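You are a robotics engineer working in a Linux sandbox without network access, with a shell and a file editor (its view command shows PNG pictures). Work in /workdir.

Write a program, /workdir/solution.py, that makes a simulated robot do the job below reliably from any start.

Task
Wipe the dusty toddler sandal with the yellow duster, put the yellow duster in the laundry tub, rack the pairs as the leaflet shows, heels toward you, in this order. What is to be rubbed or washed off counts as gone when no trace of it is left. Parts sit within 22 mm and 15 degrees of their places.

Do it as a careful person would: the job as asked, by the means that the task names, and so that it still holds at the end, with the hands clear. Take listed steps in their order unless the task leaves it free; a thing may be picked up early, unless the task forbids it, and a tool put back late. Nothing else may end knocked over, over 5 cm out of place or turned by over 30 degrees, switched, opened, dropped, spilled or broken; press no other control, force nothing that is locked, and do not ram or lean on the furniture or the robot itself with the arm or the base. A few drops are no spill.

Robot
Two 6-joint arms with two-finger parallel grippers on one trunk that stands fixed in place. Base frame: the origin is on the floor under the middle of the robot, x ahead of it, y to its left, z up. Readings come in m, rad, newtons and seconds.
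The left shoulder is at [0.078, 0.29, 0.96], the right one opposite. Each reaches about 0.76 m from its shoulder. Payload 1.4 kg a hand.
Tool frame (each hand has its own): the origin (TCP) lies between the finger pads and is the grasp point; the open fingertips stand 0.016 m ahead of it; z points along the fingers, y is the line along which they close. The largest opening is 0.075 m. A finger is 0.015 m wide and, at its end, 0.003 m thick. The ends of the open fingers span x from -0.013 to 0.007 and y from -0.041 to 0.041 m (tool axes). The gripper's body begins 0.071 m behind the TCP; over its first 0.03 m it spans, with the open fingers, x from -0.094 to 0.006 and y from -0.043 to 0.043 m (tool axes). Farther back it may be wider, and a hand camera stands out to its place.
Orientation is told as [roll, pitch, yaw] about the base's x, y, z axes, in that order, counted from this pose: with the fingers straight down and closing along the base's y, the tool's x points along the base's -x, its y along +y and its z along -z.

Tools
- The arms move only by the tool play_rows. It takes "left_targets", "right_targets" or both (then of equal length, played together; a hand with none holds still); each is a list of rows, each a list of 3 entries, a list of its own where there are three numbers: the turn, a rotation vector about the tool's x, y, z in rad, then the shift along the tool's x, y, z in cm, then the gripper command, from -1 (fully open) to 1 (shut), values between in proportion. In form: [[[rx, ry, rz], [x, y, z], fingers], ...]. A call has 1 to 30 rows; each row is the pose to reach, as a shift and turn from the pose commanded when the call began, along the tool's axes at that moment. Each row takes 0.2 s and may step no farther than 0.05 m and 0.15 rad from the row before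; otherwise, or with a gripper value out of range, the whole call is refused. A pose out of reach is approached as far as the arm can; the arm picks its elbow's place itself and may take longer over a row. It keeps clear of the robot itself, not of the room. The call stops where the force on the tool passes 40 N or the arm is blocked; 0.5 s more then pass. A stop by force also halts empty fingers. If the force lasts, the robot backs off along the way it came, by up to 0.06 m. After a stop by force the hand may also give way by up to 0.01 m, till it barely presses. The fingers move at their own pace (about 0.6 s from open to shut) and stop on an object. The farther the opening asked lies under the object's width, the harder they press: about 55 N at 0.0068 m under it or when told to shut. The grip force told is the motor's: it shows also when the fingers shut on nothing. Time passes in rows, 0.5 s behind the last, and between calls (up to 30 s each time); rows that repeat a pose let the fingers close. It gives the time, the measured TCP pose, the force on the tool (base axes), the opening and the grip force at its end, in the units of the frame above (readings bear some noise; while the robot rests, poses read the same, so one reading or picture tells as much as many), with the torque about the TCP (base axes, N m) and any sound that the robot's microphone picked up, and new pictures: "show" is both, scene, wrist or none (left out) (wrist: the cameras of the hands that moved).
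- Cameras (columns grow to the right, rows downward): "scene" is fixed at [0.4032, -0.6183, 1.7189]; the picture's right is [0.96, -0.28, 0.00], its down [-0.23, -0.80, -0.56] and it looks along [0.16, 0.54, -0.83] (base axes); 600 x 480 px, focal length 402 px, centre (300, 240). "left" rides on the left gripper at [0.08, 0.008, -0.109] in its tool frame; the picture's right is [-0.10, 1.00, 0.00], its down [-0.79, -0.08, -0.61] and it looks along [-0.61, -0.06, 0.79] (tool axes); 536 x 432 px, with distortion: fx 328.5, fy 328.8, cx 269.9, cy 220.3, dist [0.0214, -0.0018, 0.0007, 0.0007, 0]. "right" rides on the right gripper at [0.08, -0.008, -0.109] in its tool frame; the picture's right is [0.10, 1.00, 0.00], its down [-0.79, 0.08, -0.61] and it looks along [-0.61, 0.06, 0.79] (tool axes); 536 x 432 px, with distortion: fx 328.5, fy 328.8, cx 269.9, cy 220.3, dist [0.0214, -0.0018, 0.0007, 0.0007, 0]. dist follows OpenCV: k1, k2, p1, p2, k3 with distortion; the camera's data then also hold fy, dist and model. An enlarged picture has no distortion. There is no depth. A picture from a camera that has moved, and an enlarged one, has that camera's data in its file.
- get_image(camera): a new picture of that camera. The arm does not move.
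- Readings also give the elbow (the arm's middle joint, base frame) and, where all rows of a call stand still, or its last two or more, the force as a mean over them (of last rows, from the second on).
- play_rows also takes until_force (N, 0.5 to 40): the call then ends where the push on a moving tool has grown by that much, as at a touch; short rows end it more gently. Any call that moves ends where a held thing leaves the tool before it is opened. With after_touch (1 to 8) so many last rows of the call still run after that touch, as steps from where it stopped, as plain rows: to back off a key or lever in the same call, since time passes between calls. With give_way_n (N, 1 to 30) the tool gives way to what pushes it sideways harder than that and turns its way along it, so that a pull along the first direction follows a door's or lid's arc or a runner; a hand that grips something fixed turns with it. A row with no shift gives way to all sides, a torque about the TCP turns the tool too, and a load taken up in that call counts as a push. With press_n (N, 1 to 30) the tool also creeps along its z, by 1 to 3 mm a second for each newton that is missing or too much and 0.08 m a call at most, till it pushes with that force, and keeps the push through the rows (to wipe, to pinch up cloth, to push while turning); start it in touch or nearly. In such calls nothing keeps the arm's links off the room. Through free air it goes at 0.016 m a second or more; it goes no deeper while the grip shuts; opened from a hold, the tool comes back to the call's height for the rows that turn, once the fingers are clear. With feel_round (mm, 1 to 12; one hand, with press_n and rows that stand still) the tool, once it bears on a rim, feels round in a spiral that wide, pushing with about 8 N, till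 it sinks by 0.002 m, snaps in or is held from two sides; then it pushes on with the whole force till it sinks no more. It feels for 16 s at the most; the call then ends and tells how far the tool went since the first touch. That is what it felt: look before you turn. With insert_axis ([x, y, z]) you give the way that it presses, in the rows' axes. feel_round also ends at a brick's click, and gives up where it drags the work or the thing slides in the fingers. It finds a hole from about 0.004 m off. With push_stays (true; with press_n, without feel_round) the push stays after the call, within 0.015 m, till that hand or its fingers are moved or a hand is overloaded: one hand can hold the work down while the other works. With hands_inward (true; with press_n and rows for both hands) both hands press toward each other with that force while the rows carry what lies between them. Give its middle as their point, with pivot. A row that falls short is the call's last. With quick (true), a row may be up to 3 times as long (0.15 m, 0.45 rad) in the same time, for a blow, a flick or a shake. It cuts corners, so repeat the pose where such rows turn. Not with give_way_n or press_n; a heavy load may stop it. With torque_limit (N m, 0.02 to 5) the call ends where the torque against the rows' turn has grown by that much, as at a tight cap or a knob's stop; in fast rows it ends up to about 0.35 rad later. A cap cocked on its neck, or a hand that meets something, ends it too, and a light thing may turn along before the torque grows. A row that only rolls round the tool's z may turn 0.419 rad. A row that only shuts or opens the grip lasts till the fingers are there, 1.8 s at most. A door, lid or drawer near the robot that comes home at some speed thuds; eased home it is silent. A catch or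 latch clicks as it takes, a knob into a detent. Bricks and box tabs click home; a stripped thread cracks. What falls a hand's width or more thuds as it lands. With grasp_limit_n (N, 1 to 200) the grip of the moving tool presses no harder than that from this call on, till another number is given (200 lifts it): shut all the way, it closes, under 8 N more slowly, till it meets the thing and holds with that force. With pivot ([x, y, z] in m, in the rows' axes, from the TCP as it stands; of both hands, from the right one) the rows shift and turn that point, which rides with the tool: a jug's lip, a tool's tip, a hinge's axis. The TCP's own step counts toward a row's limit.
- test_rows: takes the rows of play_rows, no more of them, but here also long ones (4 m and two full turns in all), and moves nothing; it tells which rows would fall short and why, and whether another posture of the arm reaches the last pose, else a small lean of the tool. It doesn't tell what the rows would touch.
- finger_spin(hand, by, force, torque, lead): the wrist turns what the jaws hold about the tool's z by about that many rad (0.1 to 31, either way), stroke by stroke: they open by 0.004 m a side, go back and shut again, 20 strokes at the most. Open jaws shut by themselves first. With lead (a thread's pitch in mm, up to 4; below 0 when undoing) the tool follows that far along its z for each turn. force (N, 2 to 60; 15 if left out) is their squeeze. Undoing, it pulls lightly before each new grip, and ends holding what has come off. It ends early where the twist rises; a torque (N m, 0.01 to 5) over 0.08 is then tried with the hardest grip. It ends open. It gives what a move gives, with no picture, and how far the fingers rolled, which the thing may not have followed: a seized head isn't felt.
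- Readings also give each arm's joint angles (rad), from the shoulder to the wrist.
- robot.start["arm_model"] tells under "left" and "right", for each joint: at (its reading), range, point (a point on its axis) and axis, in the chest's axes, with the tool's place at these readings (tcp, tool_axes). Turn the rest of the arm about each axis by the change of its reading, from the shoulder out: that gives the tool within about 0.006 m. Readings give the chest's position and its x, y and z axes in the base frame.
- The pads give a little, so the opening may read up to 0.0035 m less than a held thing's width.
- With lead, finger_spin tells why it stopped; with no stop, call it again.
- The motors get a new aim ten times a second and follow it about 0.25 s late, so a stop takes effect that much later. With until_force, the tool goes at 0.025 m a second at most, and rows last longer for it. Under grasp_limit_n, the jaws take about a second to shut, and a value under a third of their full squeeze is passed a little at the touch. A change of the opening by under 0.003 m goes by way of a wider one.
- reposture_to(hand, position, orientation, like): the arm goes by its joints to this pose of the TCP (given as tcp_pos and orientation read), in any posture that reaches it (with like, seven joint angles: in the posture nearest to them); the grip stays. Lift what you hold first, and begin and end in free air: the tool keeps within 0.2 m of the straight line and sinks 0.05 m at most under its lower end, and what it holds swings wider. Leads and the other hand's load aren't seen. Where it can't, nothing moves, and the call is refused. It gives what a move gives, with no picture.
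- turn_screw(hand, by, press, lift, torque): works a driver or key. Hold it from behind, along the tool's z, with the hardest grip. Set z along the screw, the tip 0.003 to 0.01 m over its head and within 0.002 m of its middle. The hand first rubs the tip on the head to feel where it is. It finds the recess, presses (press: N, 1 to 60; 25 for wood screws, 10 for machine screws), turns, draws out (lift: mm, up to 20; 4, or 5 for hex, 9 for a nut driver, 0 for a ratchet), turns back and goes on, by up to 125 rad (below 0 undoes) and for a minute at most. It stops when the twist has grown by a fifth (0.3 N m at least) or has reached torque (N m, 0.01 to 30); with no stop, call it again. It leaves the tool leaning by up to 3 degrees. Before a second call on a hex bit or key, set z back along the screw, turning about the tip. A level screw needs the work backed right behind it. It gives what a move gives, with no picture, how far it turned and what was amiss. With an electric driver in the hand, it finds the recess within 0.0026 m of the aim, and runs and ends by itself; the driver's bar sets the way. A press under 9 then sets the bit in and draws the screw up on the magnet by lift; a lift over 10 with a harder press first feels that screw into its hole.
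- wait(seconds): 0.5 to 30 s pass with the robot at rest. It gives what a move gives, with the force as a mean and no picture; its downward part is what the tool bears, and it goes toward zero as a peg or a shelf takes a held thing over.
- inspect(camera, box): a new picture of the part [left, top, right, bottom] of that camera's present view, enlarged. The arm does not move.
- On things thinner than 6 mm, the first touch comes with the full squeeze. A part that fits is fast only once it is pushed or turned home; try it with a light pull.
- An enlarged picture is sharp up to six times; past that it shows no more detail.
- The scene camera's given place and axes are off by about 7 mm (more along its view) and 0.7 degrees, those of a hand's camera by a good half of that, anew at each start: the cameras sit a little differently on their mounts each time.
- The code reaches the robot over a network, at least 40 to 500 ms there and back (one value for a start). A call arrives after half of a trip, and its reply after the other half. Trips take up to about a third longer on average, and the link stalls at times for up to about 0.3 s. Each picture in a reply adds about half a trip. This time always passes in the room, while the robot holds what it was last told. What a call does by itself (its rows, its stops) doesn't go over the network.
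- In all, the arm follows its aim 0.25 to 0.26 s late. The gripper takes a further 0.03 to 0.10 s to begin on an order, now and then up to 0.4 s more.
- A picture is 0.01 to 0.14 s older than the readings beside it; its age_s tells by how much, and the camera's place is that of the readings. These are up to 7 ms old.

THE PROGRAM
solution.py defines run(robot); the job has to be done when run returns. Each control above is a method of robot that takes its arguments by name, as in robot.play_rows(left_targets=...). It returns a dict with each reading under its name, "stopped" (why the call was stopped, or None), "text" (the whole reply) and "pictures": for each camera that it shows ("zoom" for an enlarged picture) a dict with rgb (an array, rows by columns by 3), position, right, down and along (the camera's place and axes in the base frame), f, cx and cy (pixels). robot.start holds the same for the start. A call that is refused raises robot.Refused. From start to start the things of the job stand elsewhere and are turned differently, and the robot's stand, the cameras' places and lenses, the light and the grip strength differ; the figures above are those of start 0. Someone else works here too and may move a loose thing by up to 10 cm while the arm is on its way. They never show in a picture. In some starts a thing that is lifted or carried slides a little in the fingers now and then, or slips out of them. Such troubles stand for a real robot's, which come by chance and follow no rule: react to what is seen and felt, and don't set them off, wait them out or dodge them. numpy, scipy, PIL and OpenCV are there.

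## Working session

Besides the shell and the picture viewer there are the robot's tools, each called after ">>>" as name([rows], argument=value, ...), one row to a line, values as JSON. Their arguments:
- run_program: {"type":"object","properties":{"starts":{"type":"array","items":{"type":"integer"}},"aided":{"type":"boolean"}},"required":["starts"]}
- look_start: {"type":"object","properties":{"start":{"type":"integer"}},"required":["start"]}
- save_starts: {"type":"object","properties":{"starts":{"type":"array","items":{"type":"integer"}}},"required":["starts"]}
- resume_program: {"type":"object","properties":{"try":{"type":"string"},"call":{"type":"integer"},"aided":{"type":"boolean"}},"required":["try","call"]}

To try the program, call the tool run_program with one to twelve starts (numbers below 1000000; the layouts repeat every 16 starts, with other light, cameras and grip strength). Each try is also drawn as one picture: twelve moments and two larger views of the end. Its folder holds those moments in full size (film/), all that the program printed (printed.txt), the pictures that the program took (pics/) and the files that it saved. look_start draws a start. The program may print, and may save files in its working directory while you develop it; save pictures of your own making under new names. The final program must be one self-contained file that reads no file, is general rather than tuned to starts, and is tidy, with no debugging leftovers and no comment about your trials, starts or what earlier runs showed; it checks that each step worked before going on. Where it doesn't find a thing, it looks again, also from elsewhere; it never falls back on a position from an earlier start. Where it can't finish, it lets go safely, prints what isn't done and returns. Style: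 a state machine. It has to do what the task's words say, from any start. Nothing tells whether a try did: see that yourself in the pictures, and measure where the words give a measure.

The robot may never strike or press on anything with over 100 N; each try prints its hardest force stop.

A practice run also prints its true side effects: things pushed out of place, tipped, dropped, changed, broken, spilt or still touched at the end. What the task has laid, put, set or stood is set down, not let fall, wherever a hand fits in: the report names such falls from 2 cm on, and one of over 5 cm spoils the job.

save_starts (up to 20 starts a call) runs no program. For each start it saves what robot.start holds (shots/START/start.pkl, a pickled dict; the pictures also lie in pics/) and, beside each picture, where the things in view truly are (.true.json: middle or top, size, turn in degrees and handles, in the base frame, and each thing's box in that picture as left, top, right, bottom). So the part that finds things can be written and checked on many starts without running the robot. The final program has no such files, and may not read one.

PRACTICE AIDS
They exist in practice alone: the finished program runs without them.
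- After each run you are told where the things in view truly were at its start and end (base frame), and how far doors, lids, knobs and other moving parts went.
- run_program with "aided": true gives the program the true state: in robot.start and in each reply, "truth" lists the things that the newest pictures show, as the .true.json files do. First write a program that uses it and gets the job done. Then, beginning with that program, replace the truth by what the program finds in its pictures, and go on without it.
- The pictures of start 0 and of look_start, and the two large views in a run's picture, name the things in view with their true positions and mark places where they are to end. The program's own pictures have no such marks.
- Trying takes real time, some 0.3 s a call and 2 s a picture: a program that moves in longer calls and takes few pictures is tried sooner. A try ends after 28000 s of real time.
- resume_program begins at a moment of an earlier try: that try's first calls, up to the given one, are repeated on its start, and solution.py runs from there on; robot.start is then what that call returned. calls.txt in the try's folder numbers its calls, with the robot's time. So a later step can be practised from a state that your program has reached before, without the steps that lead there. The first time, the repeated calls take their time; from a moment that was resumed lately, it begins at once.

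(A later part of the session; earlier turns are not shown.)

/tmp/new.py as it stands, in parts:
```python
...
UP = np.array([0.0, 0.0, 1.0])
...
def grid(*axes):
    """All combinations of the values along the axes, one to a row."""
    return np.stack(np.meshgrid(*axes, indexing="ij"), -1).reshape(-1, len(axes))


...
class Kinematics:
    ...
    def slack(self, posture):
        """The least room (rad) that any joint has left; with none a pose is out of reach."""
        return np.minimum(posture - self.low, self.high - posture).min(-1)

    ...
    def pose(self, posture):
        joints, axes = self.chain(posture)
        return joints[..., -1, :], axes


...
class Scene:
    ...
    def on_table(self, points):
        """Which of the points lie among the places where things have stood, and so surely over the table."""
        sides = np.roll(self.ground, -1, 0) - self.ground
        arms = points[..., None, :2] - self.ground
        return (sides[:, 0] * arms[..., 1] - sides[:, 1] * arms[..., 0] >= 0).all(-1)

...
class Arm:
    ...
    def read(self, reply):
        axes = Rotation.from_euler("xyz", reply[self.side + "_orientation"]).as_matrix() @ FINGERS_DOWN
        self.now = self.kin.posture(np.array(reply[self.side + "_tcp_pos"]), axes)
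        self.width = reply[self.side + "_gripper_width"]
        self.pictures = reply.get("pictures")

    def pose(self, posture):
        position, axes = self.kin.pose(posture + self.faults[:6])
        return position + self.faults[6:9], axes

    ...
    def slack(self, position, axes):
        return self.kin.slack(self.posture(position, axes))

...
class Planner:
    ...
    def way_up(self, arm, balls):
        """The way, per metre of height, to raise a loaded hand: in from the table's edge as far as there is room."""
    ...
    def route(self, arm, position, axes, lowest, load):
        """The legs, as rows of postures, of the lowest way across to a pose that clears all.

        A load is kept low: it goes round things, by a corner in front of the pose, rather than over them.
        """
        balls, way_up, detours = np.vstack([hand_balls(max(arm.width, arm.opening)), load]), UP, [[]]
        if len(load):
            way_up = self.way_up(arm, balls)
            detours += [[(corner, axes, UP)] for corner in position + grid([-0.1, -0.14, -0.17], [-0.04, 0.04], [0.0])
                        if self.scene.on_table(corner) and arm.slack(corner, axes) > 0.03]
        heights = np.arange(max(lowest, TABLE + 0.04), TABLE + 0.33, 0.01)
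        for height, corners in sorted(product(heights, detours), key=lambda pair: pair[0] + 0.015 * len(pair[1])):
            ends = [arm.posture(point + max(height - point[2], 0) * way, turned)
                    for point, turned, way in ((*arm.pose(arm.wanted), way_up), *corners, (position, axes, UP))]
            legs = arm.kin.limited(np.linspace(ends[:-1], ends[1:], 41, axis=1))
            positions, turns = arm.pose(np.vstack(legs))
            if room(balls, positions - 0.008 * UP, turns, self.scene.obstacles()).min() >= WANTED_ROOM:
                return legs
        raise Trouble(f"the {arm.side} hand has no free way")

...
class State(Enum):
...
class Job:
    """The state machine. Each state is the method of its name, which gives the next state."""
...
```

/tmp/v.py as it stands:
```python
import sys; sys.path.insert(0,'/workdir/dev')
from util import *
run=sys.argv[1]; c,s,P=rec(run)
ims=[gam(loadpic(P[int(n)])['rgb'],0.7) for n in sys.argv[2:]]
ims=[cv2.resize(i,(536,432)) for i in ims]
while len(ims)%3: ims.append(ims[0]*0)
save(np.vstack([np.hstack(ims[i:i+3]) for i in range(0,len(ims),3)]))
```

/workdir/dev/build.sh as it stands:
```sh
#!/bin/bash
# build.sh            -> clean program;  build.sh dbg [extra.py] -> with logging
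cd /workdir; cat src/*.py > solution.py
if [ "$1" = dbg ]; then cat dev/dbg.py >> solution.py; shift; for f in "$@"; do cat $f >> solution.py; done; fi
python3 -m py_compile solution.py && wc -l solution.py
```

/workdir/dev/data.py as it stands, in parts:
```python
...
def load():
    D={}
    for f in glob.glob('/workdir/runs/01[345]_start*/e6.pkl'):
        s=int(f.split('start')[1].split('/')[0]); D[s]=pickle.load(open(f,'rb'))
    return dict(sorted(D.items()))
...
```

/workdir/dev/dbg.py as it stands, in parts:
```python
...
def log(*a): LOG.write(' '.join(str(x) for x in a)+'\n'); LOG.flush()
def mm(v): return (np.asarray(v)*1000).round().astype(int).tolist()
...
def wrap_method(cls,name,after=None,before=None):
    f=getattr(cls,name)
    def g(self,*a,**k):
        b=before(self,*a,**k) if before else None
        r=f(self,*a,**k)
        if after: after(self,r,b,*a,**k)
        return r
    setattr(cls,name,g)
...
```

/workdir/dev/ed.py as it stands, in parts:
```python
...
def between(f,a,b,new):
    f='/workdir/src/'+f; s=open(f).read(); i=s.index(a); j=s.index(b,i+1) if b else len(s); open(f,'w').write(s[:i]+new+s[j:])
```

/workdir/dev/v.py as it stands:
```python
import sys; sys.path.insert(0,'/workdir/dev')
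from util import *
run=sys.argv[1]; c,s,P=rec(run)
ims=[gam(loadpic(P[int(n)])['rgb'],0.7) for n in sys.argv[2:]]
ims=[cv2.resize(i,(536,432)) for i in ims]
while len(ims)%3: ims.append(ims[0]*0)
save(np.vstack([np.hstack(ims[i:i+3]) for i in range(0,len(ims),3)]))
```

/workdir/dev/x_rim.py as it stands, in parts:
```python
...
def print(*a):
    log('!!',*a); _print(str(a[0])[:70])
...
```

```bash
cd /workdir && cmp solution.py dev/solution_047.py && echo "solution.py is the tried version"; ls runs | tail -2; cat src/*.py > /tmp/new.py; sed -e "s/^        sc.ground=np.array(\[\[0,0\].*/        if m[1] in ('right trainer','right slip-on') and target[2]>.75:\n            balls=np.vstack([hand_balls(.044),load]); print('  ',m[1],'tilt',m[3],'end room',[int(1000*room(balls,position[None]+(h-.008)*UP,axes[None],sc.obstacles())[0]) for h in (.03,.05,.07)],'load only',int(1000*room(load,position[None]+.022*UP,axes[None],sc.obstacles())[0]),'slack',[round(float(arm.slack(position+[x,-.04,0],axes)),2) for x in (-.14,-.17,-.2)],'ontable',[bool(sc.on_table(position+[x,-.04,0])) for x in (-.17,-.2)],'lift',round(100*(p[2]-arm.aim[2])))\n        continue/" dev/routes.py > /tmp/r2.py; OMP_NUM_THREADS=1 python3 /tmp/r2.py 'runs/044_start9[2-6]' runs/048_start733202
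```

```text
solution.py is the tried version
048_start64004
048_start733202
   right trainer tilt 54 end room [14, 16, 23] load only 14 slack [1.12, 1.01, 0.9] ontable [True, True] lift 7
   right slip-on tilt 45 end room [20, 24, 30] load only 20 slack [1.04, 0.89, 0.76] ontable [True, True] lift 11
92  1s
   right trainer tilt 36 end room [18, 22, 24] load only 18 slack [1.11, 0.98, 0.86] ontable [True, False] lift 11
   right slip-on tilt 30 end room [20, 28, 32] load only 20 slack [1.11, 0.97, 0.83] ontable [True, True] lift 11
93  0s
   right trainer tilt 60 end room [17, 21, 24] load only 18 slack [0.72, 0.66, 0.61] ontable [True, True] lift 12
   right slip-on tilt 27 end room [17, 25, 30] load only 17 slack [1.04, 0.9, 0.77] ontable [True, True] lift 12
94  0s
   right trainer tilt 48 end room [18, 22, 24] load only 18 slack [1.13, 1.02, 0.91] ontable [True, True] lift 11
   right slip-on tilt 39 end room [20, 24, 32] load only 20 slack [1.08, 0.93, 0.8] ontable [True, True] lift 11
95  0s
   right trainer tilt 51 end room [14, 20, 21] load only 18 slack [1.11, 0.98, 0.87] ontable [True, True] lift 11
   right slip-on tilt 42 end room [18, 22, 28] load only 18 slack [0.96, 0.83, 0.7] ontable [True, False] lift 11
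96  0s
   right trainer tilt 54 end room [16, 18, 26] load only 16 slack [1.08, 0.98, 0.87] ontable [True, True] lift 11
733202  0s
```

```bash
cd /workdir && python3 - <<'EOF'
s=open('/tmp/new.py').read()
a=s.replace("grid([-0.1, -0.14, -0.17], [-0.04, 0.04]","grid([-0.1, -0.14, -0.17, -0.2], [-0.04, 0.04]")
open('/tmp/va.py','w').write(a)
open('/tmp/vb.py','w').write(a.replace("way_up = self.way_up(arm, balls)","pass"))
EOF
for v in va vb; do echo $v; sed "s#/tmp/new.py#/tmp/$v.py#" dev/routes.py > /tmp/r3.py; OMP_NUM_THREADS=1 python3 /tmp/r3.py 'runs/044_*9*' 'runs/048_*'; done
```

```text
va
92 rcl 12>8*@17 | rsa 9>9@13 | rtr 14>7*@6 | lsl 11>7*@14 | rsl 13>7*@10 1s
93 rcl 12>10*@21 | rtr 13>11*@7 | rsl 14>7*@10 0s
94 rcl 11>11@18 | rtr 12>12@10 | rsl 14>7*@12 0s
95 rcl 13>9*@13 | rtr 13>7*@8 | lsl 10>7*@16 | rsl 14>7*@9 0s
96 rcl 11>11@12 | rsa 9>9@10 | rtr 13>7*@8 | lsl 10>10@16 | rsl 14>11*@8 0s
97 rcl 14>10*@11 | rtr 13>7*@8 | lsl 9>7*@11 | rsl 13>7*@9 0s
98 rcl 11>9*@13 | rsa 9>9@8 | rtr 14>7*@7 | rsl 14>7*@10 0s
99 rcl 12>9*@10 | rsa 9>9@7 | rtr 14>7*@7 | rsl 14>7*@9 0s
1000 rcl 11>9*@11 | rsa 9>9@8 | rtr 13>7*@5 | rsl 13>7*@9 0s
1003 rcl 11>9*@13 | rsa 10>10@14 | rtr 13>7*@10 | rsl 13>10*@13 0s
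64004 rcl 13>10*@8 | rsa 9>9@8 | rtr 13>7*@6 | rsl 13>7*@10 0s
733202 rcl 11>9*@13 | rsa 9>9@8 | rtr 13>7*@6 0s
vb
92 rcl 11>9*@14 | rsa 9>9@9 | rtr 14>7*@6 | lsl 11>7*@13 | rsl 13>7*@8 1s
93 rcl 12>10*@19 | rtr 13>11*@7 | rsl 15>7*@8 0s
94 rcl 11>11@14 | rtr 12>12@8 | rsl 14>7*@9 0s
95 rcl 12>9*@10 | rtr 13>7*@7 | lsl 10>7*@13 | rsl 14>7*@8 0s
96 rcl 11>11@7 | rsa 9>9@8 | rtr 13>7*@8 | lsl 10>7*@14 | rsl 14>11*@8 0s
97 rcl 14>11*@10 | rtr 13>7*@8 | lsl 9>7*@8 | rsl 13>7*@6 0s
98 rcl 11>9*@9 | rsa 9>9@8 | rtr 14>7*@7 | rsl 13>7*@6 0s
99 rcl 11>9*@5 | rsa 9>9@3 | rtr 14>7*@6 | rsl 14>7*@7 0s
1000 rcl 11>9*@8 | rsa 9>9@7 | rtr 13>7*@5 | rsl 13>7*@9 0s
1003 rcl 11>9*@10 | rsa 10>10@10 | rtr 13>7*@10 | rsl 13>7*@8 0s
64004 rcl 13>10*@8 | rsa 9>9@8 | rtr 13>7*@6 | rsl 13>7*@8 0s
733202 rcl 11>9*@9 | rsa 9>9@8 | rtr 14>7*@5 0s
```

```bash
cd /workdir && python3 - <<'EOF'
exec(open('dev/ed.py').read())
between('60_plan.py','''            way_up = self.way_up(arm, balls)
''','''        heights = np.arange(max(lowest''','''            way_up, ahead = self.way_up(arm, balls), position - grid([0.1, 0.14, 0.17, 0.2], [0.04, -0.04], [0.0])
            detours += [[(corner, axes, UP)] for corner in ahead[self.scene.on_table(ahead)]
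                        if arm.slack(corner, axes) > 0.03]
''')
EOF
cat > dev/x_wayup.py <<'EOF'
wrap_method(Planner,'route',lambda p,r,b,arm,position,axes,lowest,load:len(load) and log('   route',arm.load.name,mm(arm.aim),[mm(arm.pose(l[0])[0]) for l in r]))
_la=Job.look_around
def look_around(job):
    try: return _la(job)
    except Trouble as t: print(t); return State.DONE
Job.look_around=look_around
EOF
dev/build.sh && python3 dev/lint.py && dev/build.sh dbg dev/x_skipduster.py dev/x_wayup.py
```

```text
2096 solution.py
unused ['_', 'align', 'approach', 'check_dust', 'choose', 'examine', 'fetch_duster', 'give_up', 'look_around', 'recover', 'stow_duster', 'tell_feet', 'unhook']
undefined []
long lines []
blank runs []
2200 solution.py
```

>>> run_program(starts=[733202,64004,1003,500000,271825,129607,1001,94], aided=true)

```text
start 733202: the program ran to its end; ended at 640 s after 363 calls; force stops 0; side effects: none; picture: runs/049_start733202/film.png
truly, at the start (base frame, m): yellow duster middle [0.732, 0.449, 0.751]; dusty toddler sandal middle [0.525, 0.122, 0.763], turned -79.0 degrees; tub top [0.784, -0.41, 0.744], turned -99.0 degrees; toddler clog middle [0.524, 0.219, 0.765], turned -89.0 degrees; toddler clog middle [0.528, 0.456, 0.765], turned 26.0 degrees; toddler sandal middle [0.543, -0.097, 0.763], turned -86.0 degrees; toddler trainer middle [0.533, -0.205, 0.775], turned -77.0 degrees; toddler trainer middle [0.534, 0.301, 0.775], turned -100.0 degrees; toddler slip-on middle [0.511, -0.378, 0.767], turned -68.0 degrees; toddler slip-on middle [0.522, -0.001, 0.767], turned 78.0 degrees
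truly, at the end (base frame, m): yellow duster middle [0.732, 0.449, 0.751]; dusty toddler sandal middle [0.715, 0.155, 0.803], turned -91.0 degrees; tub top [0.784, -0.41, 0.744], turned -99.0 degrees; toddler clog middle [0.716, 0.305, 0.805], turned -89.0 degrees; toddler clog middle [0.717, 0.235, 0.805], turned -90.0 degrees; toddler sandal middle [0.715, 0.087, 0.803], turned -90.0 degrees; toddler trainer middle [0.716, 0.007, 0.815], turned -92.0 degrees; toddler trainer middle [0.716, -0.054, 0.815], turned -89.0 degrees; toddler slip-on middle [0.716, -0.134, 0.807], turned -90.0 degrees; toddler slip-on middle [0.717, -0.204, 0.807], turned -90.0 degrees
Done.

start 64004: the program ran to its end; ended at 591 s after 339 calls; force stops 0; side effects: none; picture: runs/049_start64004/film.png
truly, at the start (base frame, m): yellow duster middle [0.732, 0.449, 0.751]; dusty toddler sandal middle [0.521, 0.136, 0.763], turned -90.0 degrees; tub top [0.776, -0.411, 0.744], turned -93.0 degrees; toddler clog middle [0.538, 0.223, 0.765], turned -83.0 degrees; toddler clog middle [0.473, 0.469, 0.765], turned 18.0 degrees; toddler sandal middle [0.542, -0.143, 0.763], turned -85.0 degrees; toddler trainer middle [0.559, -0.306, 0.775], turned -89.0 degrees; toddler trainer middle [0.522, 0.322, 0.775], turned -74.0 degrees; toddler slip-on middle [0.569, -0.457, 0.767], turned -117.0 degrees; toddler slip-on middle [0.533, 0.006, 0.767], turned -63.0 degrees
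truly, at the end (base frame, m): yellow duster middle [0.732, 0.449, 0.751]; dusty toddler sandal middle [0.715, 0.156, 0.803], turned -88.0 degrees; tub top [0.776, -0.411, 0.744], turned -93.0 degrees; toddler clog middle [0.714, 0.305, 0.805], turned -89.0 degrees; toddler clog middle [0.718, 0.234, 0.805], turned -90.0 degrees; toddler sandal middle [0.72, 0.085, 0.803], turned -90.0 degrees; toddler trainer middle [0.722, 0.009, 0.815], turned -88.0 degrees; toddler trainer middle [0.713, -0.053, 0.815], turned -88.0 degrees; toddler slip-on middle [0.716, -0.134, 0.807], turned -90.0 degrees; toddler slip-on middle [0.706, -0.203, 0.807], turned -91.0 degrees
PLACE: the right hand was stopped: stopped in row 5 (right hand): the held thing left the tool; the commanded pose is now the measured one
Done.

start 1003: the program ran to its end; ended at 522 s after 305 calls; force stops 0; side effects: none; picture: runs/049_start1003/film.png
truly, at the start (base frame, m): yellow duster middle [0.632, 0.349, 0.751]; dusty toddler sandal middle [0.441, -0.016, 0.763], turned -94.0 degrees; tub top [0.756, -0.49, 0.744], turned -59.0 degrees; toddler clog middle [0.432, 0.125, 0.765], turned -71.0 degrees; toddler clog middle [0.447, 0.363, 0.765], turned -86.0 degrees; toddler sandal middle [0.394, -0.229, 0.763], turned 21.0 degrees; toddler trainer middle [0.483, -0.528, 0.775], turned -121.0 degrees; toddler trainer middle [0.421, 0.227, 0.775], turned 89.0 degrees; toddler slip-on middle [0.464, -0.416, 0.767], turned -92.0 degrees; toddler slip-on middle [0.423, -0.103, 0.767], turned 88.0 degrees; toddler shoe rack middle [0.621, -0.05, 0.771], turned -90.0 degrees
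truly, at the end (base frame, m): yellow duster middle [0.632, 0.349, 0.751]; dusty toddler sandal middle [0.614, 0.053, 0.803], turned -89.0 degrees; tub top [0.756, -0.49, 0.744], turned -59.0 degrees; toddler clog middle [0.613, 0.202, 0.805], turned -88.0 degrees; toddler clog middle [0.617, 0.135, 0.805], turned -90.0 degrees; toddler sandal middle [0.616, -0.016, 0.803], turned -90.0 degrees; toddler trainer middle [0.617, -0.093, 0.815], turned -89.0 degrees; toddler trainer middle [0.615, -0.154, 0.815], turned -87.0 degrees; toddler slip-on middle [0.614, -0.238, 0.807], turned -91.0 degrees; toddler slip-on middle [0.614, -0.303, 0.807], turned -90.0 degrees
Done.

start 500000: the program ran to its end; ended at 684 s after 393 calls; force stops 0; side effects: none; picture: runs/049_start500000/film.png
truly, at the start (base frame, m): yellow duster middle [0.732, 0.449, 0.751]; dusty toddler sandal middle [0.521, 0.126, 0.763], turned -97.0 degrees; tub top [0.771, -0.413, 0.744], turned -70.0 degrees; toddler clog middle [0.52, 0.223, 0.765], turned -83.0 degrees; toddler clog middle [0.504, 0.455, 0.765], turned -33.0 degrees; toddler sandal middle [0.528, -0.106, 0.763], turned 67.0 degrees; toddler trainer middle [0.533, -0.252, 0.775], turned -93.0 degrees; toddler trainer middle [0.537, 0.326, 0.775], turned -94.0 degrees; toddler slip-on middle [0.544, -0.433, 0.767], turned 56.0 degrees; toddler slip-on middle [0.539, 0.028, 0.767], turned -101.0 degrees
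truly, at the end (base frame, m): yellow duster middle [0.732, 0.449, 0.751]; dusty toddler sandal middle [0.715, 0.157, 0.803], turned -90.0 degrees; tub top [0.771, -0.413, 0.744], turned -70.0 degrees; toddler clog middle [0.715, 0.303, 0.805], turned -89.0 degrees; toddler clog middle [0.715, 0.237, 0.805], turned -88.0 degrees; toddler sandal middle [0.717, 0.084, 0.803], turned -90.0 degrees; toddler trainer middle [0.714, 0.009, 0.815], turned -90.0 degrees; toddler trainer middle [0.713, -0.056, 0.815], turned -85.0 degrees; toddler slip-on middle [0.72, -0.135, 0.807], turned -90.0 degrees; toddler slip-on middle [0.711, -0.206, 0.807], turned -89.0 degrees
PLACE: the left hand was stopped: stopped in row 3 (left hand): the held thing left the tool; the commanded pose is now the measured one
Done.

start 271825: the program ran to its end; ended at 575 s after 341 calls; force stops 0; side effects: none; picture: runs/049_start271825/film.png
truly, at the start (base frame, m): yellow duster middle [0.732, 0.449, 0.751]; dusty toddler sandal middle [0.529, 0.118, 0.763], turned -88.0 degrees; tub top [0.75, -0.403, 0.744], turned -61.0 degrees; toddler clog middle [0.549, 0.209, 0.765], turned -90.0 degrees; toddler clog middle [0.545, 0.459, 0.765], turned 58.0 degrees; toddler sandal middle [0.531, -0.112, 0.763], turned -94.0 degrees; toddler trainer middle [0.527, -0.207, 0.775], turned -99.0 degrees; toddler trainer middle [0.542, 0.339, 0.775], turned -99.0 degrees; toddler slip-on middle [0.467, -0.333, 0.767], turned 44.0 degrees; toddler slip-on middle [0.515, -0.019, 0.767], turned -92.0 degrees
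truly, at the end (base frame, m): yellow duster middle [0.732, 0.449, 0.751]; dusty toddler sandal middle [0.714, 0.157, 0.803], turned -90.0 degrees; tub top [0.75, -0.403, 0.744], turned -61.0 degrees; toddler clog middle [0.714, 0.304, 0.805], turned -90.0 degrees; toddler clog middle [0.713, 0.234, 0.805], turned -90.0 degrees; toddler sandal middle [0.713, 0.089, 0.803], turned -90.0 degrees; toddler trainer middle [0.716, 0.008, 0.815], turned -95.0 degrees; toddler trainer middle [0.714, -0.052, 0.815], turned -90.0 degrees; toddler slip-on middle [0.715, -0.135, 0.807], turned -90.0 degrees; toddler slip-on middle [0.718, -0.203, 0.807], turned -90.0 degrees
Done.

start 129607: the program ran to its end; ended at 636 s after 347 calls; force stops 0; side effects: none; picture: runs/049_start129607/film.png
truly, at the start (base frame, m): yellow duster middle [0.732, 0.449, 0.751]; dusty toddler sandal middle [0.52, 0.118, 0.763], turned -101.0 degrees; tub top [0.743, -0.406, 0.744], turned -84.0 degrees; toddler clog middle [0.534, 0.208, 0.765], turned -89.0 degrees; toddler clog middle [0.55, 0.503, 0.765], turned 162.0 degrees; toddler sandal middle [0.54, -0.109, 0.763], turned -84.0 degrees; toddler trainer middle [0.534, -0.201, 0.775], turned -84.0 degrees; toddler trainer middle [0.517, 0.302, 0.775], turned -101.0 degrees; toddler slip-on middle [0.495, -0.361, 0.767], turned -7.0 degrees; toddler slip-on middle [0.517, 0.004, 0.767], turned -101.0 degrees
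truly, at the end (base frame, m): yellow duster middle [0.732, 0.449, 0.751]; dusty toddler sandal middle [0.712, 0.153, 0.803], turned -91.0 degrees; tub top [0.743, -0.406, 0.744], turned -84.0 degrees; toddler clog middle [0.714, 0.304, 0.805], turned -89.0 degrees; toddler clog middle [0.717, 0.236, 0.805], turned -90.0 degrees; toddler sandal middle [0.711, 0.086, 0.803], turned -91.0 degrees; toddler trainer middle [0.712, 0.009, 0.815], turned -89.0 degrees; toddler trainer middle [0.714, -0.056, 0.815], turned -87.0 degrees; toddler slip-on middle [0.714, -0.137, 0.807], turned -88.0 degrees; toddler slip-on middle [0.714, -0.205, 0.807], turned -90.0 degrees
Done.

start 1001: the program ran to its end; ended at 642 s after 351 calls; force stops 0; side effects: none; picture: runs/049_start1001/film.png
truly, at the start (base frame, m): yellow duster middle [0.732, 0.449, 0.751]; dusty toddler sandal middle [0.516, 0.097, 0.763], turned -100.0 degrees; tub top [0.752, -0.388, 0.744], turned -92.0 degrees; toddler clog middle [0.514, 0.243, 0.765], turned -91.0 degrees; toddler clog middle [0.517, 0.484, 0.765], turned 1.0 degrees; toddler sandal middle [0.537, -0.136, 0.763], turned -90.0 degrees; toddler trainer middle [0.533, -0.23, 0.775], turned -105.0 degrees; toddler trainer middle [0.53, 0.325, 0.775], turned -97.0 degrees; toddler slip-on middle [0.532, -0.393, 0.767], turned 72.0 degrees; toddler slip-on middle [0.535, -0.021, 0.767], turned -83.0 degrees
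truly, at the end (base frame, m): yellow duster middle [0.732, 0.449, 0.751]; dusty toddler sandal middle [0.717, 0.155, 0.803], turned -90.0 degrees; tub top [0.752, -0.388, 0.744], turned -92.0 degrees; toddler clog middle [0.715, 0.302, 0.805], turned -89.0 degrees; toddler clog middle [0.716, 0.232, 0.805], turned -91.0 degrees; toddler sandal middle [0.719, 0.087, 0.803], turned -89.0 degrees; toddler trainer middle [0.712, 0.011, 0.815], turned -88.0 degrees; toddler trainer middle [0.717, -0.056, 0.815], turned -91.0 degrees; toddler slip-on middle [0.71, -0.137, 0.807], turned -89.0 degrees; toddler slip-on middle [0.717, -0.205, 0.807], turned -90.0 degrees
PLACE: the right hand was stopped: stopped in row 9 (right hand): the held thing left the tool; the commanded pose is now the measured one
PLACE: the right hand was stopped: stopped in row 5 (right hand): the held thing left the tool; the commanded pose is now the measured one
Done.

start 94: the program ran to its end; ended at 496 s after 306 calls; force stops 0; side effects: none; picture: runs/049_start94/film.png
truly, at the start (base frame, m): yellow duster middle [0.682, 0.399, 0.751]; dusty toddler sandal middle [0.472, 0.073, 0.763], turned -84.0 degrees; tub top [0.673, -0.444, 0.744], turned -95.0 degrees; toddler clog middle [0.469, 0.179, 0.765], turned -75.0 degrees; toddler clog middle [0.541, 0.473, 0.765], turned -63.0 degrees; toddler sandal middle [0.487, -0.162, 0.763], turned -88.0 degrees; toddler trainer middle [0.455, -0.293, 0.775], turned -100.0 degrees; toddler trainer middle [0.492, 0.295, 0.775], turned -109.0 degrees; toddler slip-on middle [0.482, -0.424, 0.767], turned -138.0 degrees; toddler slip-on middle [0.481, -0.071, 0.767], turned 90.0 degrees
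truly, at the end (base frame, m): yellow duster middle [0.682, 0.399, 0.751]; dusty toddler sandal middle [0.663, 0.104, 0.803], turned -87.0 degrees; tub top [0.673, -0.444, 0.744], turned -95.0 degrees; toddler clog middle [0.669, 0.25, 0.805], turned -91.0 degrees; toddler clog middle [0.665, 0.182, 0.805], turned -89.0 degrees; toddler sandal middle [0.666, 0.035, 0.803], turned -89.0 degrees; toddler trainer middle [0.661, -0.043, 0.815], turned -90.0 degrees; toddler trainer middle [0.66, -0.108, 0.815], turned -90.0 degrees; toddler slip-on middle [0.663, -0.186, 0.807], turned -89.0 degrees; toddler slip-on middle [0.665, -0.252, 0.807], turned -89.0 degrees
PICK: the right sandal has moved
Done.
```

```bash
cd /workdir && dev/build.sh && python3 dev/lint.py && grep -c "development only" solution.py; cat > dev/bumps.py <<'EOF'
import sys,glob,pickle,numpy as np
for pat in sys.argv[1:]:
  N=0;B=[]
  for r in sorted(glob.glob(pat)):
    calls,snaps=pickle.load(open(r+'/rec.pkl','rb')); S=[s for s in snaps if isinstance(s['tag'],str)]
    tr={n:[t for t in rep.get('truth') or [] if 'centre' in t and 'toddler' in t['name']] for n,_,_,rep in calls}
    for s,e in zip(S,S[1:]):
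        if s['tag']!='PLACE': continue
        N+=1; rep=calls[s['n']-1][3]; side='left' if s['arms']['left']['opening']==0 else 'right'
        a,b=tr[s['n']],tr[e['n']]
        if not a or not b: continue
        held=min(a,key=lambda t:np.linalg.norm(np.subtract(t['centre'],rep[side+'_tcp_pos'])))
        for t in a:
            c=[u for u in b if u['name']==t['name']]
            if t is held or len(c)<sum(u['name']==t['name'] for u in a): continue
            d=min(np.linalg.norm(np.subtract(u['centre'],t['centre'])) for u in c)
            if d>.0035: B.append((r.split('start')[1],s['n'],held['name'][-7:],t['name'][-7:],round(d*1000),e['tag']))
  print(pat,N,'carries; other things moved:',B)
EOF
python3 dev/bumps.py 'runs/049_*' 'runs/044_*'; python3 dev/slips.py 'runs/049_*'; diff dev/solution_047.py solution.py
```

```text
2096 solution.py
unused ['_', 'align', 'approach', 'check_dust', 'choose', 'examine', 'fetch_duster', 'give_up', 'look_around', 'recover', 'stow_duster', 'tell_feet', 'unhook']
undefined []
long lines []
blank runs []
0
runs/049_* 89 carries; other things moved: []
runs/044_* 134 carries; other things moved: [('94', 284, 'trainer', 'trainer', 6, 'EXAMINE')]
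049_start1001 203 trainer row 9  dtcp [   2. -221.   15.] pitch -48.0 from [0.53 0.15] yaw -90.0 d [ -14. -104.  -56.] tilt 0 w 0.0
049_start1001 273 slip-on row 5  dtcp [-1.  0. 68.] pitch -43.0 from [ 0.55 -0.37] yaw -14.0 d [  0. -17.   0.] tilt 0 w 0.0001
049_start500000 154  sandal row 3  dtcp [19. 10.  2.] pitch -45.0 from [ 0.53 -0.1 ] yaw -148.0 d [-43.  34.   0.] tilt 0 w 0.0002
049_start64004 228 trainer row 5  dtcp [ 0. -2. 69.] pitch -51.0 from [0.52 0.15] yaw -89.0 d [-20.  -3.   0.] tilt 0 w 0.0
1461a1462,1492
>     def way_up(self, arm, balls):
>         """The way, per metre of height, to raise a loaded hand: in from the table's edge as far as there is room."""
>         start, axes = arm.pose(arm.wanted)
>         inward = (self.scene.rack.pose[:3] - start) * [1, 0.15, 0]
>         ways = UP + np.array([[2.0], [1.4], [0.7], [0.0]]) * inward
>         paths = start + np.arange(0.0, 0.125, 0.01)[:, None] * ways[:, None]
>         axes = np.tile(axes, (paths.shape[1], 1, 1))
>         rooms = np.minimum([room(balls, path, axes, self.scene.obstacles()) for path in paths], 2 * WANTED_ROOM)
>         able = ((rooms > rooms[-1] - 0.003) & (arm.slack(paths, axes) > 0.03)).all(1)
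>         return ways[able.argmax()] if able.any() else UP
> 
>     def route(self, arm, position, axes, lowest, load):
>         """The legs, as rows of postures, of the lowest way across to a pose that clears all.
> 
>         A load is kept low: it goes round things, by a corner in front of the pose, rather than over them.
>         """
>         balls, way_up, detours = np.vstack([hand_balls(max(arm.width, arm.opening)), load]), UP, [[]]
>         if len(load):
>             way_up, ahead = self.way_up(arm, balls), position - grid([0.1, 0.14, 0.17, 0.2], [0.04, -0.04], [0.0])
>             detours += [[(corner, axes, UP)] for corner in ahead[self.scene.on_table(ahead)]
>                         if arm.slack(corner, axes) > 0.03]
>         heights = np.arange(max(lowest, TABLE + 0.04), TABLE + 0.33, 0.01)
>         for height, corners in sorted(product(heights, detours), key=lambda pair: pair[0] + 0.015 * len(pair[1])):
>             ends = [arm.posture(point + max(height - point[2], 0) * way, turned)
>                     for point, turned, way in ((*arm.pose(arm.wanted), way_up), *corners, (position, axes, UP))]
>             legs = arm.kin.limited(np.linspace(ends[:-1], ends[1:], 41, axis=1))
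>             positions, turns = arm.pose(np.vstack(legs))
>             if room(balls, positions - 0.008 * UP, turns, self.scene.obstacles()).min() >= WANTED_ROOM:
>                 return legs
>         raise Trouble(f"the {arm.side} hand has no free way")
> 
1537,1554c1568,1575
<         """Take the tool to a pose, or to above it: straight up, then across at the lowest height that clears all.
< 
<         Gives the place that it was taken to.
<         """
<         balls = np.vstack([hand_balls(max(arm.width, arm.opening)), load])
<         for height in np.arange(max(lowest, TABLE + 0.04), TABLE + 0.33, 0.01):
<             ends = [arm.posture(np.r_[point[:2], max(point[2], height)], turned)
<                     for point, turned in (arm.pose(arm.wanted), (position, axes))]
<             postures = arm.kin.limited(np.linspace(*ends, 41))
<             positions, turns = arm.pose(postures)
<             if room(balls, positions - 0.008 * UP, turns, self.scene.obstacles()).min() >= WANTED_ROOM:
<                 break
<         else:
<             raise Trouble(f"the {arm.side} hand has no free way")
<         if height > arm.aim[2] + 0.005:
<             arm.move(positions[0], 0.02, turns[0])
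<         arm.follow(postures, step)
<         return positions[-1]
---
>         """Take the tool up and across to a pose, or to above it; see Planner.route. Gives where it was taken."""
>         legs = self.planner.route(arm, position, axes, lowest, load)
>         start, start_axes = arm.pose(legs[0, 0])
>         if start[2] > arm.aim[2] + 0.005:
>             arm.move(start, 0.02, start_axes)
>         for leg in legs:
>             arm.follow(leg, step)
>         return arm.aim
```

>>> run_program(starts=[20000,141601,233602,318403,402404,556805,688006,771207,845608,903209,99210,176011])

```text
start 20000: the program ran to its end; ended at 792 s after 421 calls; force stops 0; side effects: none; picture: runs/050_start20000/film.png
truly, at the start (base frame, m): yellow duster middle [0.732, 0.449, 0.751]; dusty toddler sandal middle [0.521, 0.126, 0.763], turned -97.0 degrees; tub top [0.771, -0.413, 0.744], turned -70.0 degrees; toddler clog middle [0.52, 0.223, 0.765], turned -83.0 degrees; toddler clog middle [0.504, 0.455, 0.765], turned -33.0 degrees; toddler sandal middle [0.528, -0.106, 0.763], turned 67.0 degrees; toddler trainer middle [0.533, -0.252, 0.775], turned -93.0 degrees; toddler trainer middle [0.537, 0.326, 0.775], turned -94.0 degrees; toddler slip-on middle [0.544, -0.433, 0.767], turned 56.0 degrees; toddler slip-on middle [0.539, 0.028, 0.767], turned -101.0 degrees
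truly, at the end (base frame, m): yellow duster middle [0.765, -0.406, 0.763]; dusty toddler sandal middle [0.719, 0.155, 0.803], turned -89.0 degrees; tub top [0.771, -0.413, 0.744], turned -70.0 degrees; toddler clog middle [0.714, 0.305, 0.805], turned -88.0 degrees; toddler clog middle [0.716, 0.235, 0.805], turned -92.0 degrees; toddler sandal middle [0.718, 0.086, 0.803], turned -89.0 degrees; toddler trainer middle [0.711, 0.008, 0.815], turned -92.0 degrees; toddler trainer middle [0.713, -0.057, 0.815], turned -86.0 degrees; toddler slip-on middle [0.719, -0.135, 0.807], turned -87.0 degrees; toddler slip-on middle [0.718, -0.204, 0.807], turned -89.0 degrees
Done.

start 141601: the program ran to its end; ended at 712 s after 443 calls; force stops 0; side effects: none; picture: runs/050_start141601/film.png
truly, at the start (base frame, m): yellow duster middle [0.732, 0.449, 0.751]; dusty toddler sandal middle [0.529, 0.118, 0.763], turned -88.0 degrees; tub top [0.75, -0.403, 0.744], turned -61.0 degrees; toddler clog middle [0.549, 0.209, 0.765], turned -90.0 degrees; toddler clog middle [0.545, 0.459, 0.765], turned 58.0 degrees; toddler sandal middle [0.531, -0.112, 0.763], turned -94.0 degrees; toddler trainer middle [0.527, -0.207, 0.775], turned -99.0 degrees; toddler trainer middle [0.542, 0.339, 0.775], turned -99.0 degrees; toddler slip-on middle [0.467, -0.333, 0.767], turned 44.0 degrees; toddler slip-on middle [0.515, -0.019, 0.767], turned -92.0 degrees
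truly, at the end (base frame, m): yellow duster middle [0.74, -0.394, 0.764]; dusty toddler sandal middle [0.717, 0.158, 0.803], turned -89.0 degrees; tub top [0.75, -0.403, 0.744], turned -61.0 degrees; toddler clog middle [0.715, 0.306, 0.805], turned -89.0 degrees; toddler clog middle [0.713, 0.235, 0.805], turned -90.0 degrees; toddler sandal middle [0.717, 0.088, 0.803], turned -91.0 degrees; toddler trainer middle [0.717, 0.007, 0.815], turned -93.0 degrees; toddler trainer middle [0.716, -0.051, 0.815], turned -85.0 degrees; toddler slip-on middle [0.716, -0.135, 0.807], turned -91.0 degrees; toddler slip-on middle [0.716, -0.203, 0.807], turned -90.0 degrees
Done.

start 233602: the program ran to its end; ended at 853 s after 470 calls; force stops 0; side effects: none; picture: runs/050_start233602/film.png
truly, at the start (base frame, m): yellow duster middle [0.732, 0.449, 0.751]; dusty toddler sandal middle [0.525, 0.122, 0.763], turned -79.0 degrees; tub top [0.784, -0.41, 0.744], turned -99.0 degrees; toddler clog middle [0.524, 0.219, 0.765], turned -89.0 degrees; toddler clog middle [0.528, 0.456, 0.765], turned 26.0 degrees; toddler sandal middle [0.543, -0.097, 0.763], turned -86.0 degrees; toddler trainer middle [0.533, -0.205, 0.775], turned -77.0 degrees; toddler trainer middle [0.534, 0.301, 0.775], turned -100.0 degrees; toddler slip-on middle [0.511, -0.378, 0.767], turned -68.0 degrees; toddler slip-on middle [0.522, -0.001, 0.767], turned 78.0 degrees
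truly, at the end (base frame, m): yellow duster middle [0.765, -0.409, 0.761]; dusty toddler sandal middle [0.716, 0.155, 0.803], turned -89.0 degrees; tub top [0.784, -0.41, 0.744], turned -99.0 degrees; toddler clog middle [0.713, 0.304, 0.805], turned -89.0 degrees; toddler clog middle [0.719, 0.238, 0.805], turned -89.0 degrees; toddler sandal middle [0.717, 0.089, 0.803], turned -91.0 degrees; toddler trainer middle [0.711, 0.012, 0.815], turned -92.0 degrees; toddler trainer middle [0.714, -0.056, 0.815], turned -90.0 degrees; toddler slip-on middle [0.718, -0.138, 0.807], turned -92.0 degrees; toddler slip-on middle [0.716, -0.205, 0.807], turned -91.0 degrees
Done.

start 318403: the program ran to its end; ended at 755 s after 420 calls; force stops 0; side effects: none; picture: runs/050_start318403/film.png
truly, at the start (base frame, m): yellow duster middle [0.732, 0.449, 0.751]; dusty toddler sandal middle [0.522, 0.124, 0.763], turned -88.0 degrees; tub top [0.761, -0.412, 0.744], turned -91.0 degrees; toddler clog middle [0.518, 0.228, 0.765], turned -92.0 degrees; toddler clog middle [0.5, 0.522, 0.765], turned -100.0 degrees; toddler sandal middle [0.497, -0.127, 0.763], turned -87.0 degrees; toddler trainer middle [0.529, -0.225, 0.775], turned -88.0 degrees; toddler trainer middle [0.522, 0.332, 0.775], turned -118.0 degrees; toddler slip-on middle [0.584, -0.383, 0.767], turned 151.0 degrees; toddler slip-on middle [0.517, 0.028, 0.767], turned -100.0 degrees
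truly, at the end (base frame, m): yellow duster middle [0.778, -0.417, 0.761]; dusty toddler sandal middle [0.714, 0.155, 0.803], turned -90.0 degrees; tub top [0.761, -0.412, 0.744], turned -91.0 degrees; toddler clog middle [0.713, 0.306, 0.805], turned -88.0 degrees; toddler clog middle [0.716, 0.238, 0.805], turned -89.0 degrees; toddler sandal middle [0.713, 0.087, 0.803], turned -90.0 degrees; toddler trainer middle [0.714, 0.008, 0.815], turned -89.0 degrees; toddler trainer middle [0.712, -0.06, 0.815], turned -90.0 degrees; toddler slip-on middle [0.716, -0.138, 0.807], turned -89.0 degrees; toddler slip-on middle [0.715, -0.204, 0.807], turned -89.0 degrees
PLACE: the left hand was stopped: stopped in row 5 (left hand): the held thing left the tool; the commanded pose is now the measured one
Done.

start 402404: the program ran to its end; ended at 782 s after 438 calls; force stops 0; side effects: none; picture: runs/050_start402404/film.png
truly, at the start (base frame, m): yellow duster middle [0.732, 0.449, 0.751]; dusty toddler sandal middle [0.521, 0.136, 0.763], turned -90.0 degrees; tub top [0.776, -0.411, 0.744], turned -93.0 degrees; toddler clog middle [0.538, 0.223, 0.765], turned -83.0 degrees; toddler clog middle [0.473, 0.469, 0.765], turned 18.0 degrees; toddler sandal middle [0.542, -0.143, 0.763], turned -85.0 degrees; toddler trainer middle [0.559, -0.306, 0.775], turned -89.0 degrees; toddler trainer middle [0.522, 0.322, 0.775], turned -74.0 degrees; toddler slip-on middle [0.569, -0.457, 0.767], turned -117.0 degrees; toddler slip-on middle [0.533, 0.006, 0.767], turned -63.0 degrees
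truly, at the end (base frame, m): yellow duster middle [0.755, -0.406, 0.765]; dusty toddler sandal middle [0.716, 0.156, 0.803], turned -88.0 degrees; tub top [0.776, -0.411, 0.744], turned -93.0 degrees; toddler clog middle [0.713, 0.306, 0.805], turned -90.0 degrees; toddler clog middle [0.72, 0.239, 0.805], turned -88.0 degrees; toddler sandal middle [0.716, 0.087, 0.803], turned -90.0 degrees; toddler trainer middle [0.71, 0.009, 0.815], turned -91.0 degrees; toddler trainer middle [0.716, -0.051, 0.815], turned -85.0 degrees; toddler slip-on middle [0.72, -0.135, 0.807], turned -91.0 degrees; toddler slip-on middle [0.715, -0.202, 0.807], turned -90.0 degrees
PICK: the right trainer has moved
Done.

start 556805: the program ran to its end; ended at 855 s after 402 calls; force stops 0; side effects: none; picture: runs/050_start556805/film.png
truly, at the start (base frame, m): yellow duster middle [0.732, 0.449, 0.751]; dusty toddler sandal middle [0.515, 0.106, 0.763], turned -81.0 degrees; tub top [0.677, -0.401, 0.744], turned -83.0 degrees; toddler clog middle [0.522, 0.211, 0.765], turned -84.0 degrees; toddler clog middle [0.519, 0.477, 0.765], turned -112.0 degrees; toddler sandal middle [0.501, -0.087, 0.763], turned 74.0 degrees; toddler trainer middle [0.532, -0.221, 0.775], turned -88.0 degrees; toddler trainer middle [0.529, 0.35, 0.775], turned -76.0 degrees; toddler slip-on middle [0.501, -0.393, 0.767], turned -7.0 degrees; toddler slip-on middle [0.546, 0.007, 0.767], turned -86.0 degrees
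truly, at the end (base frame, m): yellow duster middle [0.717, -0.427, 0.761]; dusty toddler sandal middle [0.714, 0.152, 0.803], turned -89.0 degrees; tub top [0.677, -0.401, 0.744], turned -83.0 degrees; toddler clog middle [0.715, 0.305, 0.805], turned -88.0 degrees; toddler clog middle [0.719, 0.234, 0.805], turned -90.0 degrees; toddler sandal middle [0.718, 0.083, 0.803], turned -90.0 degrees; toddler trainer middle [0.716, 0.011, 0.815], turned -90.0 degrees; toddler trainer middle [0.716, -0.056, 0.815], turned -90.0 degrees; toddler slip-on middle [0.718, -0.137, 0.807], turned -89.0 degrees; toddler slip-on middle [0.713, -0.203, 0.807], turned -89.0 degrees
Done.

start 688006: the program ran to its end; ended at 730 s after 420 calls; force stops 0; side effects: none; picture: runs/050_start688006/film.png
truly, at the start (base frame, m): yellow duster middle [0.732, 0.449, 0.751]; dusty toddler sandal middle [0.52, 0.111, 0.763], turned -97.0 degrees; tub top [0.786, -0.39, 0.744], turned -98.0 degrees; toddler clog middle [0.543, 0.21, 0.765], turned -78.0 degrees; toddler clog middle [0.522, 0.486, 0.765], turned -3.0 degrees; toddler sandal middle [0.538, -0.096, 0.763], turned -94.0 degrees; toddler trainer middle [0.531, -0.213, 0.775], turned -106.0 degrees; toddler trainer middle [0.536, 0.307, 0.775], turned -99.0 degrees; toddler slip-on middle [0.551, -0.392, 0.767], turned -58.0 degrees; toddler slip-on middle [0.533, -0.01, 0.767], turned -85.0 degrees
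truly, at the end (base frame, m): yellow duster middle [0.766, -0.356, 0.771]; dusty toddler sandal middle [0.715, 0.154, 0.803], turned -89.0 degrees; tub top [0.786, -0.39, 0.744], turned -98.0 degrees; toddler clog middle [0.712, 0.303, 0.805], turned -88.0 degrees; toddler clog middle [0.714, 0.234, 0.805], turned -90.0 degrees; toddler sandal middle [0.712, 0.087, 0.803], turned -89.0 degrees; toddler trainer middle [0.71, 0.008, 0.815], turned -89.0 degrees; toddler trainer middle [0.715, -0.055, 0.815], turned -89.0 degrees; toddler slip-on middle [0.716, -0.135, 0.807], turned -89.0 degrees; toddler slip-on middle [0.715, -0.205, 0.807], turned -92.0 degrees
Done.

start 771207: the program ran to its end; ended at 657 s after 397 calls; force stops 0; side effects: none; picture: runs/050_start771207/film.png
truly, at the start (base frame, m): yellow duster middle [0.732, 0.449, 0.751]; dusty toddler sandal middle [0.52, 0.118, 0.763], turned -101.0 degrees; tub top [0.743, -0.406, 0.744], turned -84.0 degrees; toddler clog middle [0.534, 0.208, 0.765], turned -89.0 degrees; toddler clog middle [0.55, 0.503, 0.765], turned 162.0 degrees; toddler sandal middle [0.54, -0.109, 0.763], turned -84.0 degrees; toddler trainer middle [0.534, -0.201, 0.775], turned -84.0 degrees; toddler trainer middle [0.517, 0.302, 0.775], turned -101.0 degrees; toddler slip-on middle [0.495, -0.361, 0.767], turned -7.0 degrees; toddler slip-on middle [0.517, 0.004, 0.767], turned -101.0 degrees
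truly, at the end (base frame, m): yellow duster middle [0.763, -0.404, 0.761]; dusty toddler sandal middle [0.713, 0.155, 0.803], turned -88.0 degrees; tub top [0.743, -0.406, 0.744], turned -84.0 degrees; toddler clog middle [0.716, 0.304, 0.805], turned -89.0 degrees; toddler clog middle [0.718, 0.235, 0.805], turned -90.0 degrees; toddler sandal middle [0.714, 0.086, 0.803], turned -90.0 degrees; toddler trainer middle [0.713, 0.011, 0.815], turned -90.0 degrees; toddler trainer middle [0.709, -0.056, 0.815], turned -91.0 degrees; toddler slip-on middle [0.714, -0.133, 0.807], turned -90.0 degrees; toddler slip-on middle [0.717, -0.203, 0.807], turned -90.0 degrees
Done.

start 845608: the program ran to its end; ended at 780 s after 447 calls; force stops 0; side effects: none; picture: runs/050_start845608/film.png
truly, at the start (base frame, m): yellow duster middle [0.732, 0.449, 0.751]; dusty toddler sandal middle [0.535, 0.102, 0.763], turned -82.0 degrees; tub top [0.76, -0.406, 0.744], turned -79.0 degrees; toddler clog middle [0.512, 0.219, 0.765], turned -70.0 degrees; toddler clog middle [0.519, 0.503, 0.765], turned 40.0 degrees; toddler sandal middle [0.517, -0.116, 0.763], turned -88.0 degrees; toddler trainer middle [0.53, -0.243, 0.775], turned -108.0 degrees; toddler trainer middle [0.524, 0.337, 0.775], turned -106.0 degrees; toddler slip-on middle [0.541, -0.403, 0.767], turned -90.0 degrees; toddler slip-on middle [0.545, 0.019, 0.767], turned -90.0 degrees
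truly, at the end (base frame, m): yellow duster middle [0.748, -0.393, 0.766]; dusty toddler sandal middle [0.716, 0.155, 0.803], turned -89.0 degrees; toddler clog middle [0.716, 0.306, 0.805], turned -89.0 degrees; toddler clog middle [0.716, 0.236, 0.805], turned -90.0 degrees; toddler sandal middle [0.715, 0.085, 0.803], turned -92.0 degrees; toddler trainer middle [0.714, 0.009, 0.815], turned -91.0 degrees; toddler trainer middle [0.713, -0.053, 0.815], turned -89.0 degrees; toddler slip-on middle [0.721, -0.137, 0.807], turned -91.0 degrees; toddler slip-on middle [0.717, -0.204, 0.807], turned -91.0 degrees
Done.

start 903209: the program ran to its end; ended at 803 s after 515 calls; force stops 0; side effects: none; picture: runs/050_start903209/film.png
truly, at the start (base frame, m): yellow duster middle [0.732, 0.449, 0.751]; dusty toddler sandal middle [0.516, 0.097, 0.763], turned -100.0 degrees; tub top [0.752, -0.388, 0.744], turned -92.0 degrees; toddler clog middle [0.514, 0.243, 0.765], turned -91.0 degrees; toddler clog middle [0.517, 0.484, 0.765], turned 1.0 degrees; toddler sandal middle [0.537, -0.136, 0.763], turned -90.0 degrees; toddler trainer middle [0.533, -0.23, 0.775], turned -105.0 degrees; toddler trainer middle [0.53, 0.325, 0.775], turned -97.0 degrees; toddler slip-on middle [0.532, -0.393, 0.767], turned 72.0 degrees; toddler slip-on middle [0.535, -0.021, 0.767], turned -83.0 degrees
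truly, at the end (base frame, m): yellow duster middle [0.758, -0.384, 0.759]; dusty toddler sandal middle [0.717, 0.154, 0.803], turned -89.0 degrees; tub top [0.752, -0.388, 0.744], turned -92.0 degrees; toddler clog middle [0.718, 0.302, 0.805], turned -89.0 degrees; toddler clog middle [0.716, 0.235, 0.805], turned -90.0 degrees; toddler sandal middle [0.715, 0.086, 0.803], turned -90.0 degrees; toddler trainer middle [0.704, 0.01, 0.815], turned -90.0 degrees; toddler trainer middle [0.715, -0.054, 0.815], turned -86.0 degrees; toddler slip-on middle [0.718, -0.134, 0.807], turned -89.0 degrees; toddler slip-on middle [0.715, -0.205, 0.807], turned -91.0 degrees
PICK: the right sandal has moved
Done.

start 99210: the program ran to its end; ended at 738 s after 439 calls; force stops 0; side effects: none; picture: runs/050_start99210/film.png
truly, at the start (base frame, m): yellow duster middle [0.682, 0.399, 0.751]; dusty toddler sandal middle [0.469, 0.052, 0.763], turned -85.0 degrees; tub top [0.744, -0.46, 0.744], turned -96.0 degrees; toddler clog middle [0.499, 0.168, 0.765], turned -93.0 degrees; toddler clog middle [0.497, 0.475, 0.765], turned 69.0 degrees; toddler sandal middle [0.469, -0.173, 0.763], turned -90.0 degrees; toddler trainer middle [0.465, -0.274, 0.775], turned -94.0 degrees; toddler trainer middle [0.472, 0.266, 0.775], turned -89.0 degrees; toddler slip-on middle [0.535, -0.433, 0.767], turned 91.0 degrees; toddler slip-on middle [0.492, -0.041, 0.767], turned 81.0 degrees
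truly, at the end (base frame, m): yellow duster middle [0.741, -0.478, 0.761]; dusty toddler sandal middle [0.668, 0.106, 0.803], turned -90.0 degrees; tub top [0.744, -0.46, 0.744], turned -96.0 degrees; toddler clog middle [0.664, 0.255, 0.805], turned -89.0 degrees; toddler clog middle [0.663, 0.185, 0.805], turned -92.0 degrees; toddler sandal middle [0.667, 0.036, 0.803], turned -92.0 degrees; toddler trainer middle [0.662, -0.039, 0.815], turned -88.0 degrees; toddler trainer middle [0.662, -0.105, 0.815], turned -88.0 degrees; toddler slip-on middle [0.664, -0.188, 0.807], turned -91.0 degrees; toddler slip-on middle [0.665, -0.255, 0.807], turned -91.0 degrees
Done.

start 176011: the program ran to its end; ended at 688 s after 415 calls; force stops 0; side effects: none; picture: runs/050_start176011/film.png
truly, at the start (base frame, m): yellow duster middle [0.632, 0.349, 0.751]; dusty toddler sandal middle [0.441, -0.016, 0.763], turned -94.0 degrees; tub top [0.756, -0.49, 0.744], turned -59.0 degrees; toddler clog middle [0.432, 0.125, 0.765], turned -71.0 degrees; toddler clog middle [0.447, 0.363, 0.765], turned -86.0 degrees; toddler sandal middle [0.394, -0.229, 0.763], turned 21.0 degrees; toddler trainer middle [0.483, -0.528, 0.775], turned -121.0 degrees; toddler trainer middle [0.421, 0.227, 0.775], turned 89.0 degrees; toddler slip-on middle [0.464, -0.416, 0.767], turned -92.0 degrees; toddler slip-on middle [0.423, -0.103, 0.767], turned 88.0 degrees; toddler shoe rack middle [0.621, -0.05, 0.771], turned -90.0 degrees
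truly, at the end (base frame, m): yellow duster middle [0.76, -0.536, 0.76]; dusty toddler sandal middle [0.613, 0.054, 0.803], turned -87.0 degrees; tub top [0.756, -0.49, 0.744], turned -59.0 degrees; toddler clog middle [0.611, 0.203, 0.805], turned -88.0 degrees; toddler clog middle [0.611, 0.135, 0.805], turned -89.0 degrees; toddler sandal middle [0.613, -0.017, 0.803], turned -90.0 degrees; toddler trainer middle [0.614, -0.093, 0.815], turned -89.0 degrees; toddler trainer middle [0.615, -0.155, 0.815], turned -88.0 degrees; toddler slip-on middle [0.616, -0.238, 0.807], turned -90.0 degrees; toddler slip-on middle [0.615, -0.305, 0.807], turned -89.0 degrees
Done.
```

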